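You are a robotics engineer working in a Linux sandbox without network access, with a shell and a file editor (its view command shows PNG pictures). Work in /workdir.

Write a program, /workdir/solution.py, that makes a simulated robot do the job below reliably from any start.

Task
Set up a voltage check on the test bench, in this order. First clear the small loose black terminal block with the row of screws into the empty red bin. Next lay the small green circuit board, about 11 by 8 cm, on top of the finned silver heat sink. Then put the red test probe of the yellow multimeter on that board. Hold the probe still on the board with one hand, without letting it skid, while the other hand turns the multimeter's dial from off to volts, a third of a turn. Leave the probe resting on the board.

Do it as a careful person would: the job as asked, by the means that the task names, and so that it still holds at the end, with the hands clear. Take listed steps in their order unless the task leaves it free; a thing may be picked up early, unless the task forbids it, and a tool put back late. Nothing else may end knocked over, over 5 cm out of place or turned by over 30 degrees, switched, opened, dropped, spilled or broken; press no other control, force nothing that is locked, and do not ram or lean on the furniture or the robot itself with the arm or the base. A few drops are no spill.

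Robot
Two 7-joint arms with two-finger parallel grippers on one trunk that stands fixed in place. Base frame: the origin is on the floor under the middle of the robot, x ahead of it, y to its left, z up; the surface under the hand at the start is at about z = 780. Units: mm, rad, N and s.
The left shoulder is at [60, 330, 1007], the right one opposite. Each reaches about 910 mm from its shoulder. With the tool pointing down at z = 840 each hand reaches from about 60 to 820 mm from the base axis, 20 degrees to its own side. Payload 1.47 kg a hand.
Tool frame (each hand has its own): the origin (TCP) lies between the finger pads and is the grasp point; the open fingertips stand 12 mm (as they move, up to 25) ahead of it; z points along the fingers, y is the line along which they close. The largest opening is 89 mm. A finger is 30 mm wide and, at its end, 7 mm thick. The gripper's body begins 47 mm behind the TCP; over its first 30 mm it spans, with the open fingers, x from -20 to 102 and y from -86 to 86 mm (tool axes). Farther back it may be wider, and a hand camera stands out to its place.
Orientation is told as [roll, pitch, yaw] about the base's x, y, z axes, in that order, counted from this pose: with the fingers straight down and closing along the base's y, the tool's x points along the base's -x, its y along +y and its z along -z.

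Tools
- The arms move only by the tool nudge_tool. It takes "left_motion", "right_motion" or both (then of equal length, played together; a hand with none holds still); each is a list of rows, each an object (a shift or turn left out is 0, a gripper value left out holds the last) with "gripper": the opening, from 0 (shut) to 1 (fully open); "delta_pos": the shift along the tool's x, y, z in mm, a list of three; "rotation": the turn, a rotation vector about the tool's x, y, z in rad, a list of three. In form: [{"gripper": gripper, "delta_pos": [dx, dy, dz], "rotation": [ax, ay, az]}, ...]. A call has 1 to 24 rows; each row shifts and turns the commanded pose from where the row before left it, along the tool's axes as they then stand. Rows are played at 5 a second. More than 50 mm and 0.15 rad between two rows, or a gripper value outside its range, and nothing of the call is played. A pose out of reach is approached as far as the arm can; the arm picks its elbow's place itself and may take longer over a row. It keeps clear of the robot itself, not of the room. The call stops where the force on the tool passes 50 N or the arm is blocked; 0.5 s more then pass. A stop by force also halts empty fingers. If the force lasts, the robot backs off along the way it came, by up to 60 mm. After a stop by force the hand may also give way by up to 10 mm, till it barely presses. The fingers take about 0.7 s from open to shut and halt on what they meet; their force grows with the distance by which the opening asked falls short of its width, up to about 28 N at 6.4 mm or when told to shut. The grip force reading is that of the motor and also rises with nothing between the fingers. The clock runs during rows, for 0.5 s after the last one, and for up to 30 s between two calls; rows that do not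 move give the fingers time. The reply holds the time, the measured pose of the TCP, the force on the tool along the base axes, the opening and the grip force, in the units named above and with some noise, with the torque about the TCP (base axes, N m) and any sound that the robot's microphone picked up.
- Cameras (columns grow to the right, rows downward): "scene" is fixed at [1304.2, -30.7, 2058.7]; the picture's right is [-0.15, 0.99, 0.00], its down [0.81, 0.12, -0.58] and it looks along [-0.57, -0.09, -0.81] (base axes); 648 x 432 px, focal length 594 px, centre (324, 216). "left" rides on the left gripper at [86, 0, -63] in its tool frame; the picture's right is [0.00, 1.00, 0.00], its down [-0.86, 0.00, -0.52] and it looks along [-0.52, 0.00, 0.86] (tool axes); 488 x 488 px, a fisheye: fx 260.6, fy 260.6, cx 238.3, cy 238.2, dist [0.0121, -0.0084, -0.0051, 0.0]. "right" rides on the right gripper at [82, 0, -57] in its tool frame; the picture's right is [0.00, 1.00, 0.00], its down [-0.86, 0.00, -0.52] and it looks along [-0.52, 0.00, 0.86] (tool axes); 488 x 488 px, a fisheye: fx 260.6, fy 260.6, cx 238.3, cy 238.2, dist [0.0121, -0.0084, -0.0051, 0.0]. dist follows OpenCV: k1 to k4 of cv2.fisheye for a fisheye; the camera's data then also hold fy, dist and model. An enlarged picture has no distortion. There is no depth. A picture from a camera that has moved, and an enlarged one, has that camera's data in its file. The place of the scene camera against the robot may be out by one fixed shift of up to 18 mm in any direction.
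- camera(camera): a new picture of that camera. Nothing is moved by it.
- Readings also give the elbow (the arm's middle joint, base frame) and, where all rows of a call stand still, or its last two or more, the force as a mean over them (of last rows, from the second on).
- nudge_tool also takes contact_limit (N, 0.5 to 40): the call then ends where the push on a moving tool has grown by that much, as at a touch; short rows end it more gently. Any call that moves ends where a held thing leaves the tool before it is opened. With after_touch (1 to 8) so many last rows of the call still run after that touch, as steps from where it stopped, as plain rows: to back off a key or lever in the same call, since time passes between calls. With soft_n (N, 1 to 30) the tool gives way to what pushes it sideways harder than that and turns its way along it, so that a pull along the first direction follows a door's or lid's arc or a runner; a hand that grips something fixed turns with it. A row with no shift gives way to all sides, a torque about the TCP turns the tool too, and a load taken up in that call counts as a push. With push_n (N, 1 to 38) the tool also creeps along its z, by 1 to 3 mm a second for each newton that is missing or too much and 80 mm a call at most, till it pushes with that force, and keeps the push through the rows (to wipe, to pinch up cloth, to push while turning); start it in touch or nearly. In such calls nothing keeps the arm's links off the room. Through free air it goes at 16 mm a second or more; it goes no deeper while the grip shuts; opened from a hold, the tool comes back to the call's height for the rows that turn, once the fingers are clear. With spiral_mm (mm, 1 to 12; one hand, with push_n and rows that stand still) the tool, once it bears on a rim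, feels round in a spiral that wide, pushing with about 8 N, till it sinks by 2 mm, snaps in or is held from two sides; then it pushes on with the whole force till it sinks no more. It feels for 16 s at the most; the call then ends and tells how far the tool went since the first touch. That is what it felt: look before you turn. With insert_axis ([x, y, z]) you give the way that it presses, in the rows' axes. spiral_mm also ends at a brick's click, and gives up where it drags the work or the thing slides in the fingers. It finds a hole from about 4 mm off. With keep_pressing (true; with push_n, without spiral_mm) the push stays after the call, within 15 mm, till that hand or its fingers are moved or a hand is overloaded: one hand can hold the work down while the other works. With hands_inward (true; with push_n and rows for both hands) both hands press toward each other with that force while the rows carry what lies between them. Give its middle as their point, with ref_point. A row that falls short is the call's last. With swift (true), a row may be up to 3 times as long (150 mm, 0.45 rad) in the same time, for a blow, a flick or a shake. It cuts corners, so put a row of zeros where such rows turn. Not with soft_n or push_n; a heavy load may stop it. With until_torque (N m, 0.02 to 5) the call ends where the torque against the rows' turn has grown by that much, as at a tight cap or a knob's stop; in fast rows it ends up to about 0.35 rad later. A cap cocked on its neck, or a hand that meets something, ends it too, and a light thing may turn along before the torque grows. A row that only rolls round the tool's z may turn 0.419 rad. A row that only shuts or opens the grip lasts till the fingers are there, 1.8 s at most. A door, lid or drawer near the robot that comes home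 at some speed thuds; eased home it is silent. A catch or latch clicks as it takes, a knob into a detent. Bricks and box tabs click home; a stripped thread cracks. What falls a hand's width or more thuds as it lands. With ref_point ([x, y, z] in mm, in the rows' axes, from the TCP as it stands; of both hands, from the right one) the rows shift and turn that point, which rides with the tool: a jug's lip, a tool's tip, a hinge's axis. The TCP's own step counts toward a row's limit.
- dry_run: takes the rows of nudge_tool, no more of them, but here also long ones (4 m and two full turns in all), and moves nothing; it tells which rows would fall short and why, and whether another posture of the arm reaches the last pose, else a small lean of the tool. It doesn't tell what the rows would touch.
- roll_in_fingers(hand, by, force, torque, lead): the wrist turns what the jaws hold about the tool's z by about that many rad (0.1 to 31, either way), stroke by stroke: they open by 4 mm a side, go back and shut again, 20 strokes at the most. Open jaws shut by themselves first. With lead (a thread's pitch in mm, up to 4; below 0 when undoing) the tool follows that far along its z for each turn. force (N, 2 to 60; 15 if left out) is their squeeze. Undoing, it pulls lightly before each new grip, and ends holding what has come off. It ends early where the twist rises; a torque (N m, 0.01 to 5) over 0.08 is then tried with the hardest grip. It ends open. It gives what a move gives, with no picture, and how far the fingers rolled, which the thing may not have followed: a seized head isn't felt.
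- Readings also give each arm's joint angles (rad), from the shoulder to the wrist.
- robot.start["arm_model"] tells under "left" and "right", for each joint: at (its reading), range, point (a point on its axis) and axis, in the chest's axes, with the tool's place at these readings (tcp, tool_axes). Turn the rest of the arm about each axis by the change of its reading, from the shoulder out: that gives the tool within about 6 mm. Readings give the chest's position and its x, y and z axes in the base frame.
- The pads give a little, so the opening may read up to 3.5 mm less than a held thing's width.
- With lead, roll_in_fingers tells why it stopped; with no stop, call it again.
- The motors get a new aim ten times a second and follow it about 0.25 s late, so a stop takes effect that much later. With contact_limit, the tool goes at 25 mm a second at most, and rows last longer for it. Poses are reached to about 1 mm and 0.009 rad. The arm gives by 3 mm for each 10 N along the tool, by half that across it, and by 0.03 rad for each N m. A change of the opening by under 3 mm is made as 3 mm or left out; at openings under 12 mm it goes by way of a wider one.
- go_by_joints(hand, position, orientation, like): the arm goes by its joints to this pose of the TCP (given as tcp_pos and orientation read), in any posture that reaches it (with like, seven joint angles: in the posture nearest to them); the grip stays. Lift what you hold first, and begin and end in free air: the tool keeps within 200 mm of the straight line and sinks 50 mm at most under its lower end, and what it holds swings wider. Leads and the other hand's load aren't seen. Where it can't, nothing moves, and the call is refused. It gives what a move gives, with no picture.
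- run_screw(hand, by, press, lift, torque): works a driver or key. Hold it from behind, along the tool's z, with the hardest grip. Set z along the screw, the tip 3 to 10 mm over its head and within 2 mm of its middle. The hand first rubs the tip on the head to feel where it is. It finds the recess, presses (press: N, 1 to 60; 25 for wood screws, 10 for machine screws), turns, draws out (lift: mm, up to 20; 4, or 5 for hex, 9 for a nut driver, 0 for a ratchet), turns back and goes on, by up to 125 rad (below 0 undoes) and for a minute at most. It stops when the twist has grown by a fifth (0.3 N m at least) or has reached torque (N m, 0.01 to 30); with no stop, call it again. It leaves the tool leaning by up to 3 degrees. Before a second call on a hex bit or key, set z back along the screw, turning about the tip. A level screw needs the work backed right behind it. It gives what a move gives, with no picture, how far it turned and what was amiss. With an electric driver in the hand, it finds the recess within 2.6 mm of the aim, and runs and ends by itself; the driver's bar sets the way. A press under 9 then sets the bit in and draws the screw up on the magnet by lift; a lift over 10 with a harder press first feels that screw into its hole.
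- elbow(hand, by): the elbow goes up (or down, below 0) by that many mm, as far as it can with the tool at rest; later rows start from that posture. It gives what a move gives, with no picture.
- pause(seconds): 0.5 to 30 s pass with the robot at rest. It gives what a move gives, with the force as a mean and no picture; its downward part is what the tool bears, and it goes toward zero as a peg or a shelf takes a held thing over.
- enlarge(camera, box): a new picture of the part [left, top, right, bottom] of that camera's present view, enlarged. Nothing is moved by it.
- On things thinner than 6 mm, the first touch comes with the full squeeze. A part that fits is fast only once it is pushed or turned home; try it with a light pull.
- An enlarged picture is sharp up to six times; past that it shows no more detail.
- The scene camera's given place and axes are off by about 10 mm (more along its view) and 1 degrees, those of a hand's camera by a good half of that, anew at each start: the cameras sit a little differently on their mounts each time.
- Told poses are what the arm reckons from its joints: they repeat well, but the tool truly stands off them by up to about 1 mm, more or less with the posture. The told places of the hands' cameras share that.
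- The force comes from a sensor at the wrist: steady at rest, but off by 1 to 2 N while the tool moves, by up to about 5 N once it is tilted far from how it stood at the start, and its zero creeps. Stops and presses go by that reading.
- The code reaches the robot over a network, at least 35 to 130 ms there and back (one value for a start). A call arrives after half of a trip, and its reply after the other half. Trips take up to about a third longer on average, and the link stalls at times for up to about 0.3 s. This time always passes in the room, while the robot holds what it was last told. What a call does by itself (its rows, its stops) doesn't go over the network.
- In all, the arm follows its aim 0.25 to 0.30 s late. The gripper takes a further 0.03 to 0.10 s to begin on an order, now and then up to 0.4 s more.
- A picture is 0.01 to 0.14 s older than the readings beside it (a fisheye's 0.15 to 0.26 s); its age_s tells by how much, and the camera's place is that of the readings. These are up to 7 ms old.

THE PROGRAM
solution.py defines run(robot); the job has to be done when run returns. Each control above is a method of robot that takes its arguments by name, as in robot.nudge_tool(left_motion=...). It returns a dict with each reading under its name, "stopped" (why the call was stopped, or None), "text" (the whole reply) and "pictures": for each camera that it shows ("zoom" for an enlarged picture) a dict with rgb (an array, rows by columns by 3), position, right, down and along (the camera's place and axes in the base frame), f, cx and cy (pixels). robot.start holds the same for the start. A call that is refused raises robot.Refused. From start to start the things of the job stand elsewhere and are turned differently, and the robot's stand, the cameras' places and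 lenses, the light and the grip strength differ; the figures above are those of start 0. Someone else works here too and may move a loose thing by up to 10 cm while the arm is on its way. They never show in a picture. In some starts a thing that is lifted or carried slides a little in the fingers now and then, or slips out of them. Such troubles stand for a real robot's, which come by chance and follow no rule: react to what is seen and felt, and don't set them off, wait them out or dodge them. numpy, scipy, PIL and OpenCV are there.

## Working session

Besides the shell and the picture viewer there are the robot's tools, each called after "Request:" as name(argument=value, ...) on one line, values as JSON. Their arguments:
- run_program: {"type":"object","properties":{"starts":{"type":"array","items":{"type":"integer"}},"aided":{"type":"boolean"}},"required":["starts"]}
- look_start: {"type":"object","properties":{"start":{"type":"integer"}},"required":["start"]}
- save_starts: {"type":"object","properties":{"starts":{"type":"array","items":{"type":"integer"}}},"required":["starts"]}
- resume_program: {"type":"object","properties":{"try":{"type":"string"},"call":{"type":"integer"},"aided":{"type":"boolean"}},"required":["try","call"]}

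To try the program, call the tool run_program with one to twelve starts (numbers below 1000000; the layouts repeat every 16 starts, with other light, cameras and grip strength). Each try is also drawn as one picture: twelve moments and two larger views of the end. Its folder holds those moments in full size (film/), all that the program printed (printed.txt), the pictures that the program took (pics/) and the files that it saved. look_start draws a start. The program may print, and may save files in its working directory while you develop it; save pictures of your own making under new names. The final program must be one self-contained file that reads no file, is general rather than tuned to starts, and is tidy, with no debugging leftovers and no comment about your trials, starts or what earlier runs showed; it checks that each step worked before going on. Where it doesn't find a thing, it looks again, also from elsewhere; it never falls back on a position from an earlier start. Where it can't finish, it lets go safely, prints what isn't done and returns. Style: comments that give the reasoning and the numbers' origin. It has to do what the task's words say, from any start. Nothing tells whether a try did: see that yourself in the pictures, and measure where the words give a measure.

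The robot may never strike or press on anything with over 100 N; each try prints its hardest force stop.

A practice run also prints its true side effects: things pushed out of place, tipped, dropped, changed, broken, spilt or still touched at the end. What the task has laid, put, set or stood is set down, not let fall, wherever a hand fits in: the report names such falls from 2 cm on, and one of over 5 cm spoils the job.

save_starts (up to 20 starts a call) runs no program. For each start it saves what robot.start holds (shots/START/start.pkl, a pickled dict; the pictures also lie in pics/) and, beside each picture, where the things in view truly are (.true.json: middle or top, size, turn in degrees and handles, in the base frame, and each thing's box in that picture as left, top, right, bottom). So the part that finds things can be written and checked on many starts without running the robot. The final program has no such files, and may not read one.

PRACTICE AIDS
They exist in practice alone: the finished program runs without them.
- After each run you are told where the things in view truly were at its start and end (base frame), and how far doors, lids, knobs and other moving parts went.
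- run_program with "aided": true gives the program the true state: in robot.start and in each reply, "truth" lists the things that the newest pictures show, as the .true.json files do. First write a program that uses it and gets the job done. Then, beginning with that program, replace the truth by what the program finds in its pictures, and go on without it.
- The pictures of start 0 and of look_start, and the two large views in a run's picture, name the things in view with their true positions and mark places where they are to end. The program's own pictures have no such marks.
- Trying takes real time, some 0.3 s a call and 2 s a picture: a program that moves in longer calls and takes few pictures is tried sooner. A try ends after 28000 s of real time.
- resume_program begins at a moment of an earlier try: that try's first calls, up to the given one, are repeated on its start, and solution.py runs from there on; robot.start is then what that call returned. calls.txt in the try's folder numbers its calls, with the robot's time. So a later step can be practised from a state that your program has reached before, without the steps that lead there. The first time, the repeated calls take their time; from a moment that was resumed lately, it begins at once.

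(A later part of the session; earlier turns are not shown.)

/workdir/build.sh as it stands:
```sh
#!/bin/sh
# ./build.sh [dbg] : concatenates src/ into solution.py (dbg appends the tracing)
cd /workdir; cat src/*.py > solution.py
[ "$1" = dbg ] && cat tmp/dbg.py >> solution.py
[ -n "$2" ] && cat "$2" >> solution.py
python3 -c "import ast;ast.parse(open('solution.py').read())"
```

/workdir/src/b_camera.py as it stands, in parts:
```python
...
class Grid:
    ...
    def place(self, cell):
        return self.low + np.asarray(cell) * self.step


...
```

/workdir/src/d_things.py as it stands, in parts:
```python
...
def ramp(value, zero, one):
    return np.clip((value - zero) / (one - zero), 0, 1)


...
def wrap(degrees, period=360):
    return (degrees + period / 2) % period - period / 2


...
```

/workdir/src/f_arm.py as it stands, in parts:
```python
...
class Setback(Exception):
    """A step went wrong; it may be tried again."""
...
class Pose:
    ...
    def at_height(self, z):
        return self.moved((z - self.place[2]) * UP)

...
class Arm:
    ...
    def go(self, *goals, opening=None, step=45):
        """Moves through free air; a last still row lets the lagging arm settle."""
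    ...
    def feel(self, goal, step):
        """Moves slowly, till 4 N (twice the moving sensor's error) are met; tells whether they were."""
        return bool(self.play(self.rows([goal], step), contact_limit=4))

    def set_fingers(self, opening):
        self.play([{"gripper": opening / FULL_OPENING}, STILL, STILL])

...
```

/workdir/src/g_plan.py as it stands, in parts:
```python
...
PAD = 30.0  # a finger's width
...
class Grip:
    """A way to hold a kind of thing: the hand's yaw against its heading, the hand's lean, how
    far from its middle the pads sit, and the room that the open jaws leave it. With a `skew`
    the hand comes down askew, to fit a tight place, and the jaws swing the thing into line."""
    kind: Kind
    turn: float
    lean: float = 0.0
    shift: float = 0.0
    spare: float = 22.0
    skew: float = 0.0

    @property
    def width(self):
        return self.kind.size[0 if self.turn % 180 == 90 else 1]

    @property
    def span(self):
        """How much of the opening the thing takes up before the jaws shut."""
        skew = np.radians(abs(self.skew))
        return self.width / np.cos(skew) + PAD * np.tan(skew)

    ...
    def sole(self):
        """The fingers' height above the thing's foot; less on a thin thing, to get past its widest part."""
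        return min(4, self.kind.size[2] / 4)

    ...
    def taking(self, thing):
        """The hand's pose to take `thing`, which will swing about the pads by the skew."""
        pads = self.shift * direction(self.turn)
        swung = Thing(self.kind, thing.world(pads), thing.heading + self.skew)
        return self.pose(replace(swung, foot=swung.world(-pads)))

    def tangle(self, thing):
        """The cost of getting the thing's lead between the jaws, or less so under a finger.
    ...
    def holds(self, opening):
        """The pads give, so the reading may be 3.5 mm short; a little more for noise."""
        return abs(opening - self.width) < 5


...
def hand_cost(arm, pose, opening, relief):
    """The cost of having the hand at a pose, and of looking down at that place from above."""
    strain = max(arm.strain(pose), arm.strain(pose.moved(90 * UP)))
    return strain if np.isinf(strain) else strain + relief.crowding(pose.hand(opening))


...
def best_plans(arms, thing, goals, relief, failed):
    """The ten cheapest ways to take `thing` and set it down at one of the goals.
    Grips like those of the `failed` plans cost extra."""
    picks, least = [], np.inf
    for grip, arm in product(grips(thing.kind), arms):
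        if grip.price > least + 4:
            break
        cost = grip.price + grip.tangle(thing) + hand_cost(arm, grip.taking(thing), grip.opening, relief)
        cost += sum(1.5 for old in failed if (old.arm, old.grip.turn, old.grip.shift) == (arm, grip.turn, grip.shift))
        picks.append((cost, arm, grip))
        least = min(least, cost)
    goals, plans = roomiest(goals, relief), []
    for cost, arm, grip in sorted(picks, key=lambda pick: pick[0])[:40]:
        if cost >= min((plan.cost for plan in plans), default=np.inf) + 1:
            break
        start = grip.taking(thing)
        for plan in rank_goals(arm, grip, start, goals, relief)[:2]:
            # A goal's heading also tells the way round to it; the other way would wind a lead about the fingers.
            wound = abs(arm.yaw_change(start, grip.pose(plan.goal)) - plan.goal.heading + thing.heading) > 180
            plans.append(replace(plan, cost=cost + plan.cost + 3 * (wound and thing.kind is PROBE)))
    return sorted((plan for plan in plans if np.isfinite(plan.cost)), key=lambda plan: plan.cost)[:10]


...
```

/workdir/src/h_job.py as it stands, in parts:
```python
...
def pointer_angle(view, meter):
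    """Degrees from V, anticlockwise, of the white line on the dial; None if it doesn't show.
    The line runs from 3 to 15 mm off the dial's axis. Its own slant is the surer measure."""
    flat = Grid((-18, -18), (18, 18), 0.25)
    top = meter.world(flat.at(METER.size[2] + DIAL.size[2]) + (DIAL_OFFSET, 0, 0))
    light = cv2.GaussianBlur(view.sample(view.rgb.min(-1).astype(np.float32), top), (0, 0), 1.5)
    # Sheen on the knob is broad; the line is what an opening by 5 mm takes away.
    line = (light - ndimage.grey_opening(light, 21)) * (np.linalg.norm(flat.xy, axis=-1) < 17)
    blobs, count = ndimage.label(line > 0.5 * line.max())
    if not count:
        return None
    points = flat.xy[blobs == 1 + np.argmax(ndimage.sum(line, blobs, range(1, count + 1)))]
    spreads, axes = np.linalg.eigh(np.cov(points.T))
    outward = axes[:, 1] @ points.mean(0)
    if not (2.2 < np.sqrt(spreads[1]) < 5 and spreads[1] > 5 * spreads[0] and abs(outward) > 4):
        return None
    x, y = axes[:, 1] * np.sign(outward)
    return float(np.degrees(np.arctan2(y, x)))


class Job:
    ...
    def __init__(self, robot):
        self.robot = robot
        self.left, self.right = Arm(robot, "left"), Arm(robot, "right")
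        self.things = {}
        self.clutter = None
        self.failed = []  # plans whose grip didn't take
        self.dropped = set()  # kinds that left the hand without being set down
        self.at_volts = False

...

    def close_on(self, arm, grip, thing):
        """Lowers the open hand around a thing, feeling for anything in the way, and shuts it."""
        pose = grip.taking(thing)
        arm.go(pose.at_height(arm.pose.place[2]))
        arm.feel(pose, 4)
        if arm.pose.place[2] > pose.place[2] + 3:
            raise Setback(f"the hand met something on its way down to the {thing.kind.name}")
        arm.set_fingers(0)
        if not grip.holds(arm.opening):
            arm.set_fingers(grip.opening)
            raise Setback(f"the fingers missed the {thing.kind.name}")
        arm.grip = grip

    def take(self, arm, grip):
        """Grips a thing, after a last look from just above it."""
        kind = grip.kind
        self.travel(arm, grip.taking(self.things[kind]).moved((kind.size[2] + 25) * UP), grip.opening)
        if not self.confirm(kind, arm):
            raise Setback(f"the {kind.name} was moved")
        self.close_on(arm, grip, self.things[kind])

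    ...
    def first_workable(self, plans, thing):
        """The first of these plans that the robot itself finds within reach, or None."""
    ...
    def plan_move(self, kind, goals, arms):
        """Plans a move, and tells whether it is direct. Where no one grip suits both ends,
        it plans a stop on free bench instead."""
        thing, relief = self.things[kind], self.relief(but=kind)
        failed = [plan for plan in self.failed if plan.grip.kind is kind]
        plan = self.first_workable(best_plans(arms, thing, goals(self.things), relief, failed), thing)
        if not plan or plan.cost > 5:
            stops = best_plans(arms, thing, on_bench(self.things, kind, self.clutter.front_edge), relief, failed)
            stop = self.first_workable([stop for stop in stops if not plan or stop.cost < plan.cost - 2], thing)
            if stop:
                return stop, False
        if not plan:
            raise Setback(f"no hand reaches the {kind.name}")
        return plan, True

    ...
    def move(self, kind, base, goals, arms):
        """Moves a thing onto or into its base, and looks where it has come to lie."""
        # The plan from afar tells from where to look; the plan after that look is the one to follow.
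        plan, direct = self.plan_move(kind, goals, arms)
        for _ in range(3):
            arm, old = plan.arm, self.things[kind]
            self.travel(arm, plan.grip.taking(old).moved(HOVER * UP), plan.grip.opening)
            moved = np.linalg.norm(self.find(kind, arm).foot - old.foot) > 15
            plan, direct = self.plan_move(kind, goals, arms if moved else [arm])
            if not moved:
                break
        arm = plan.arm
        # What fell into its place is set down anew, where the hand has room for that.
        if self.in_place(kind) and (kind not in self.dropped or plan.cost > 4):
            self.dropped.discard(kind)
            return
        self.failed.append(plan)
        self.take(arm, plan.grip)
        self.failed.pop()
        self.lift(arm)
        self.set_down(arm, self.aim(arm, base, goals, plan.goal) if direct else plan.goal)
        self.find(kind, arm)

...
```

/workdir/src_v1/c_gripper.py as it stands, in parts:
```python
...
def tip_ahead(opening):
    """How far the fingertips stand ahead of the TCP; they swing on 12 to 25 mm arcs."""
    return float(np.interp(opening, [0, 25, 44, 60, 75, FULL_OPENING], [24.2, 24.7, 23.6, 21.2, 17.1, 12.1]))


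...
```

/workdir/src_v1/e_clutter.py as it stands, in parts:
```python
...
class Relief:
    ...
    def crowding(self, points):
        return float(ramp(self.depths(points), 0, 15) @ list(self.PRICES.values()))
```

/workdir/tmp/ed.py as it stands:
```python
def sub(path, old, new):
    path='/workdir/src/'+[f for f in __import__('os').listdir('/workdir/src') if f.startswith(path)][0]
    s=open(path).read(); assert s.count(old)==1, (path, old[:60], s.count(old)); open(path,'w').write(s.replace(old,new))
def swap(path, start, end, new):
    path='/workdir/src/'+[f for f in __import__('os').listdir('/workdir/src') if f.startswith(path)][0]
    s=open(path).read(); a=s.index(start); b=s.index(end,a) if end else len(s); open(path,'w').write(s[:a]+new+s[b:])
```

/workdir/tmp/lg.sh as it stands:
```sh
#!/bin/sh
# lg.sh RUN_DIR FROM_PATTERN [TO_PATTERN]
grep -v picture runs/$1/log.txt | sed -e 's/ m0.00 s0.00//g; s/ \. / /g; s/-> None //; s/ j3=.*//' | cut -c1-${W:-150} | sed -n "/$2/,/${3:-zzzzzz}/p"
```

View /workdir/runs/015_start42/film.png

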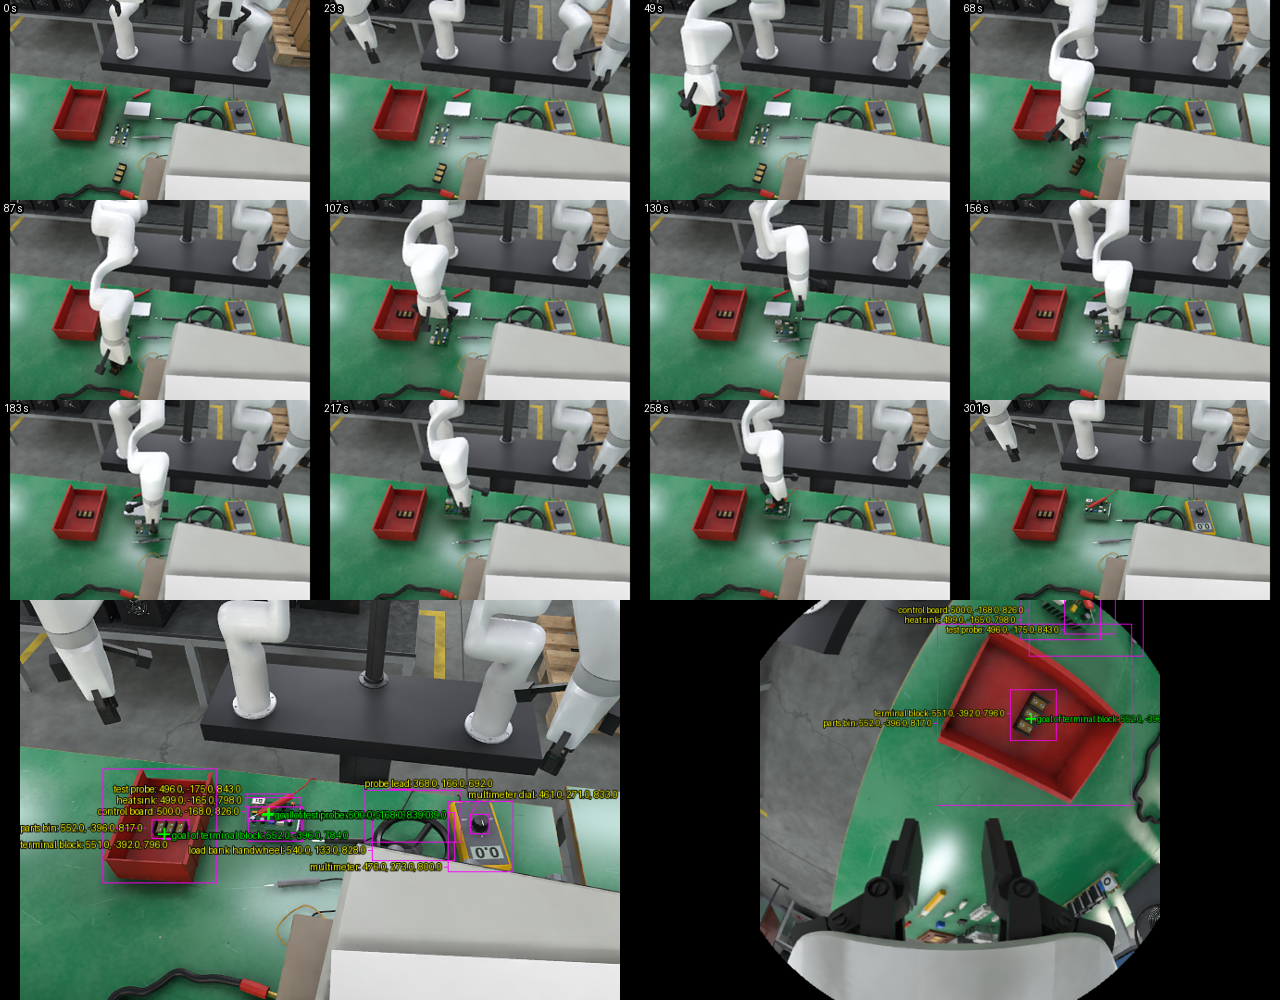

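```bash
cd /workdir/tmp && python3 p2.py 014_start72:0 014_start72:1 2>&1 | tail -20; cd ..; tmp/lg.sh 014_start72 'plan_move .probe' 'read_dial' | head -30
```

```text
014_start72:0 0.6s [637. 162. 780.] 454
  14.2 l t180 l0 s0 k0 o36 price-0.0 tangle0.0 c13.4/0.2 d-164 to 290 [75. 77. 78. 81. 86.]
  14.3 l t0 l0 s0 k0 o36 price-0.0 tangle0.0 c13.4/0.2 d-89 to 365 [68. 70. 71. 74. 85.]
  14.6 l t180 l0 s-12 k0 o36 price0.3 tangle0.0 c13.4/0.2 d-164 to 290 [75. 77. 78. 81. 86.]
014_start72:1 0.7s [637. 161. 780.] 454
  14.1 l t0 l0 s34 k-30 o55 price3.0 tangle0.0 c10.3/0.1 d-59 to 365 [ 9. 42. 51. 66. 77.]
  14.2 l t180 l0 s0 k0 o36 price-0.0 tangle0.0 c13.4/0.2 d-164 to 290 [75. 77. 78. 81. 86.]
  14.3 l t0 l0 s0 k0 o36 price-0.0 tangle0.0 c13.4/0.2 d-89 to 365 [68. 70. 71. 74. 85.]
 117.2 #61 plan_move [probe [right left]] -> [P(14.2 left G(t180 l0 s0 k0 o36) probe(417,-180,836,-70)) True] 
 125.9 #64 find [probe left] -> probe(637,161,780,94 m0.91 s1.00) 
 125.9 #65 plan_move [probe [left]] -> [P(13.9 left G(t0 l0 s34 k-30 o55) probe(413,-187,836,5)) True] 
 136.3 #68 confirm [probe left] -> True probe(636,164,780,95 m0.76 s1.00)
 140.7 #70 feel [(633,197,807.8,65,0) 4] -> False left at (633,197,808.0,65,0) o55.2 F[ 0.4 -0.2 -0.1]
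 142.3 #71 set_fingers [0] left at (632,197,808.1,65,-0) o13.2 F[ 0.2  0.  -0.6]
 146.8 #73 feel [(678,158,815.9,65,-0) 5] -> False left at (678,158,815.2,65,0) o13.2 F[ 0.  -0.2 -0.7]
 146.8 #73 lift [left] 
 151.8 #75 confirm [board left] -> True board(420,-186,816,46 m0.36 s0.44)
 151.8 #75 aim [left board probe(413,-187,836,5)] -> probe(413,-187,836,5) 
 157.4 #77 feel [(447,-184,855.8,5,0) 2] -> True left at (447,-184,868.2,5,1) o12.8 F[ 0.   0.1 -0.1]
 159.0 #78 set_fingers [55] left at (447,-184,868.4,5,0) o55.2 F[-0.1  0.1 -0.3]
 161.6 #81 find [probe left] -> probe(415,-187,836,4 m0.91 s1.00) 
 170.2 #84 find [probe right] -> probe(413,-188,836,5 m0.71 s1.00) 
 172.8 #86 confirm [probe right] -> True probe(413,-188,836,4 m0.67 s1.00)
 176.5 #88 feel [(413,-188,863.8,-176,0) 4] -> False right at (413,-188,864.8,-176,-0) o36.0 F[ 0.6 -0.5  0. ]
 177.9 #89 set_fingers [0] right at (413,-188,863.8,-176,-0) o13.2 F[ 0.3  0.  -0.2]
 181.6 #91 probe_is_held [] -> True 
 186.3 #93 find [multimeter left] -> multimeter(478,272,780,13 m0.61 s1.00) 
 186.3 #94 read_dial [] -> [dial(464,269,822,132) 119.2] 
```

View /workdir/tmp/m.png

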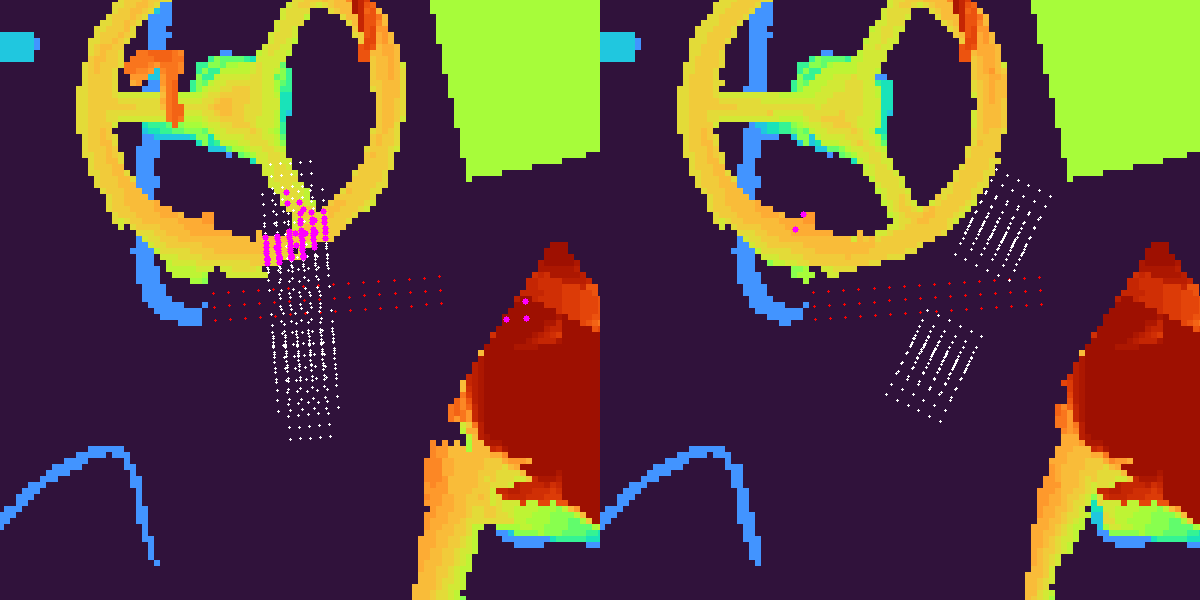

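```bash
cd /workdir/tmp && cat > ed1.py <<'EOF'
from ed import *
sub('e', """        return float(ramp(self.depths(points), 0, 15) @ list(self.PRICES.values()))
""", """        \"\"\"A cut of 15 mm may be the map's own error; beyond that, a collision gets ever surer.\"\"\"
        depths = self.depths(points)
        return float(ramp(depths, 0, 15) @ list(self.PRICES.values()) + max(0, depths[0] - 15) / 4)
""")
sub('g', """    the hand comes down askew, to fit a tight place, and the jaws swing the thing into line.\"\"\"""",
 """    the hand comes down askew, to fit a tight place, and the jaws swing the thing into line.
    It is `raised` where the fingers can't get all the way down.\"\"\"""")
sub('g', """    skew: float = 0.0

""", """    skew: float = 0.0
    raised: float = 0.0

""")
sub('g', "return min(4, self.kind.size[2] / 4)", "return min(4, self.kind.size[2] / 4) + self.raised")
sub('g', """    Grips like those of the `failed` plans cost extra.\"\"\"""", """    Grips cost extra near the `failed` poses, at which the hand didn't get hold.\"\"\"""")
sub('g', """        cost = grip.price + grip.tangle(thing) + hand_cost(arm, grip.taking(thing), grip.opening, relief)
        cost += sum(1.5 for old in failed if (old.arm, old.grip.turn, old.grip.shift) == (arm, grip.turn, grip.shift))
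""", """        pose = grip.taking(thing)
        cost = grip.price + grip.tangle(thing) + hand_cost(arm, pose, grip.opening, relief)
        cost += sum(2 * ramp(np.linalg.norm(old.place - pose.place), PAD, 0) for old in failed
                    if abs(wrap(old.yaw - pose.yaw, 180)) < 10)
""")
sub('h', """        self.failed = []  # plans whose grip didn't take""", """        self.failed = []  # poses at which a hand didn't get hold""")
swap('h', "    def close_on(", "    def take(", '''    def close_on(self, arm, grip, thing):
        """Lowers the open hand around a thing, feeling for anything in the way, and shuts it."""
        pose = grip.taking(thing)
        self.failed.append(pose)
        arm.go(pose.at_height(arm.pose.place[2]))
        if arm.feel(pose, 4):
            # The tips sink as they shut. They may shut above what they met, if 6 mm of them stay on the thing.
            grip = replace(grip, raised=arm.pose.place[2] - pose.place[2] + tip_ahead(grip.width) - tip_ahead(grip.opening))
            if grip.sole > thing.kind.size[2] - 6:
                raise Setback(f"the hand met something on its way down to the {thing.kind.name}")
            arm.go(grip.taking(thing))
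        arm.set_fingers(0)
        if not grip.holds(arm.opening):
            arm.set_fingers(grip.opening)
            raise Setback(f"the fingers missed the {thing.kind.name}")
        self.failed.pop()
        arm.grip = grip

''')
sub('h', """        failed = [plan for plan in self.failed if plan.grip.kind is kind]
        plan = self.first_workable(best_plans(arms, thing, goals(self.things), relief, failed), thing)""",
"""        plan = self.first_workable(best_plans(arms, thing, goals(self.things), relief, self.failed), thing)""")
sub('h', "self.clutter.front_edge), relief, failed)", "self.clutter.front_edge), relief, self.failed)")
sub('h', """        self.failed.append(plan)
        self.take(arm, plan.grip)
        self.failed.pop()
""", """        self.take(arm, plan.grip)
""")
sub('h', """    if not count:
        return None
    points = flat.xy[blobs == 1 + np.argmax(ndimage.sum(line, blobs, range(1, count + 1)))]
""", """    points = flat.xy[blobs == 1 + np.argmax(ndimage.sum(line, blobs, range(1, count + 2)))]
    if len(points) < 50:
        return None
""")
EOF
python3 ed1.py && python3 p2.py 014_start72:0 014_start72:1 2>&1 | tail -8; cd ..; ./build.sh dbg; grep -h "feel.*True" runs/01[345]_*/log.txt | grep "\] -> True" | grep " 4\]" | head -20
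```

```text
014_start72:0 0.6s [637. 162. 780.] 454
  17.5 l t0 l-10 s34 k0 o36 price1.3 tangle0.0 c15.2/0.2 d-89 to 365 [22. 30. 65. 68. 79.]
  18.0 l t0 l-10 s34 k-15 o44 price2.4 tangle0.0 c14.8/0.2 d-74 to 365 [20. 28. 57. 68. 78.]
  18.2 l t0 l-10 s34 k0 o26 price2.0 tangle0.0 c15.2/0.2 d-89 to 365 [22. 30. 37. 69. 79.]
014_start72:1 0.6s [637. 161. 780.] 454
  14.1 l t0 l0 s34 k-30 o55 price3.0 tangle0.0 c10.3/0.1 d-59 to 365 [ 9. 42. 51. 66. 77.]
  14.8 l t0 l0 s34 k-30 o45 price3.6 tangle0.0 c10.3/0.2 d-59 to 365 [ 9. 42. 59. 68. 78.]
 140.9 #82 feel [(568,-67,801.1,-82,0) 4] -> True right at (569,-67,805.0,-81,-0) o88.8 F[ 0.  -0.5  1.1] j3=-0.3
 156.2 #92 feel [(569,-67,801.1,98,0) 4] -> True right at (569,-67,805.4,98,0) o88.8 F[-1.1 -0.4  1.7] j3=-0.7
 172.0 #102 feel [(570,-77,801.1,-82,0) 4] -> True right at (570,-76,805.4,-81,0) o88.8 F[-0.6 -0.5  1.4] j3=-0.3
 187.3 #112 feel [(570,-77,801.1,98,0) 4] -> True right at (571,-76,805.8,98,-0) o88.8 F[-0.9 -0.1  1.7] j3=-0.7
```

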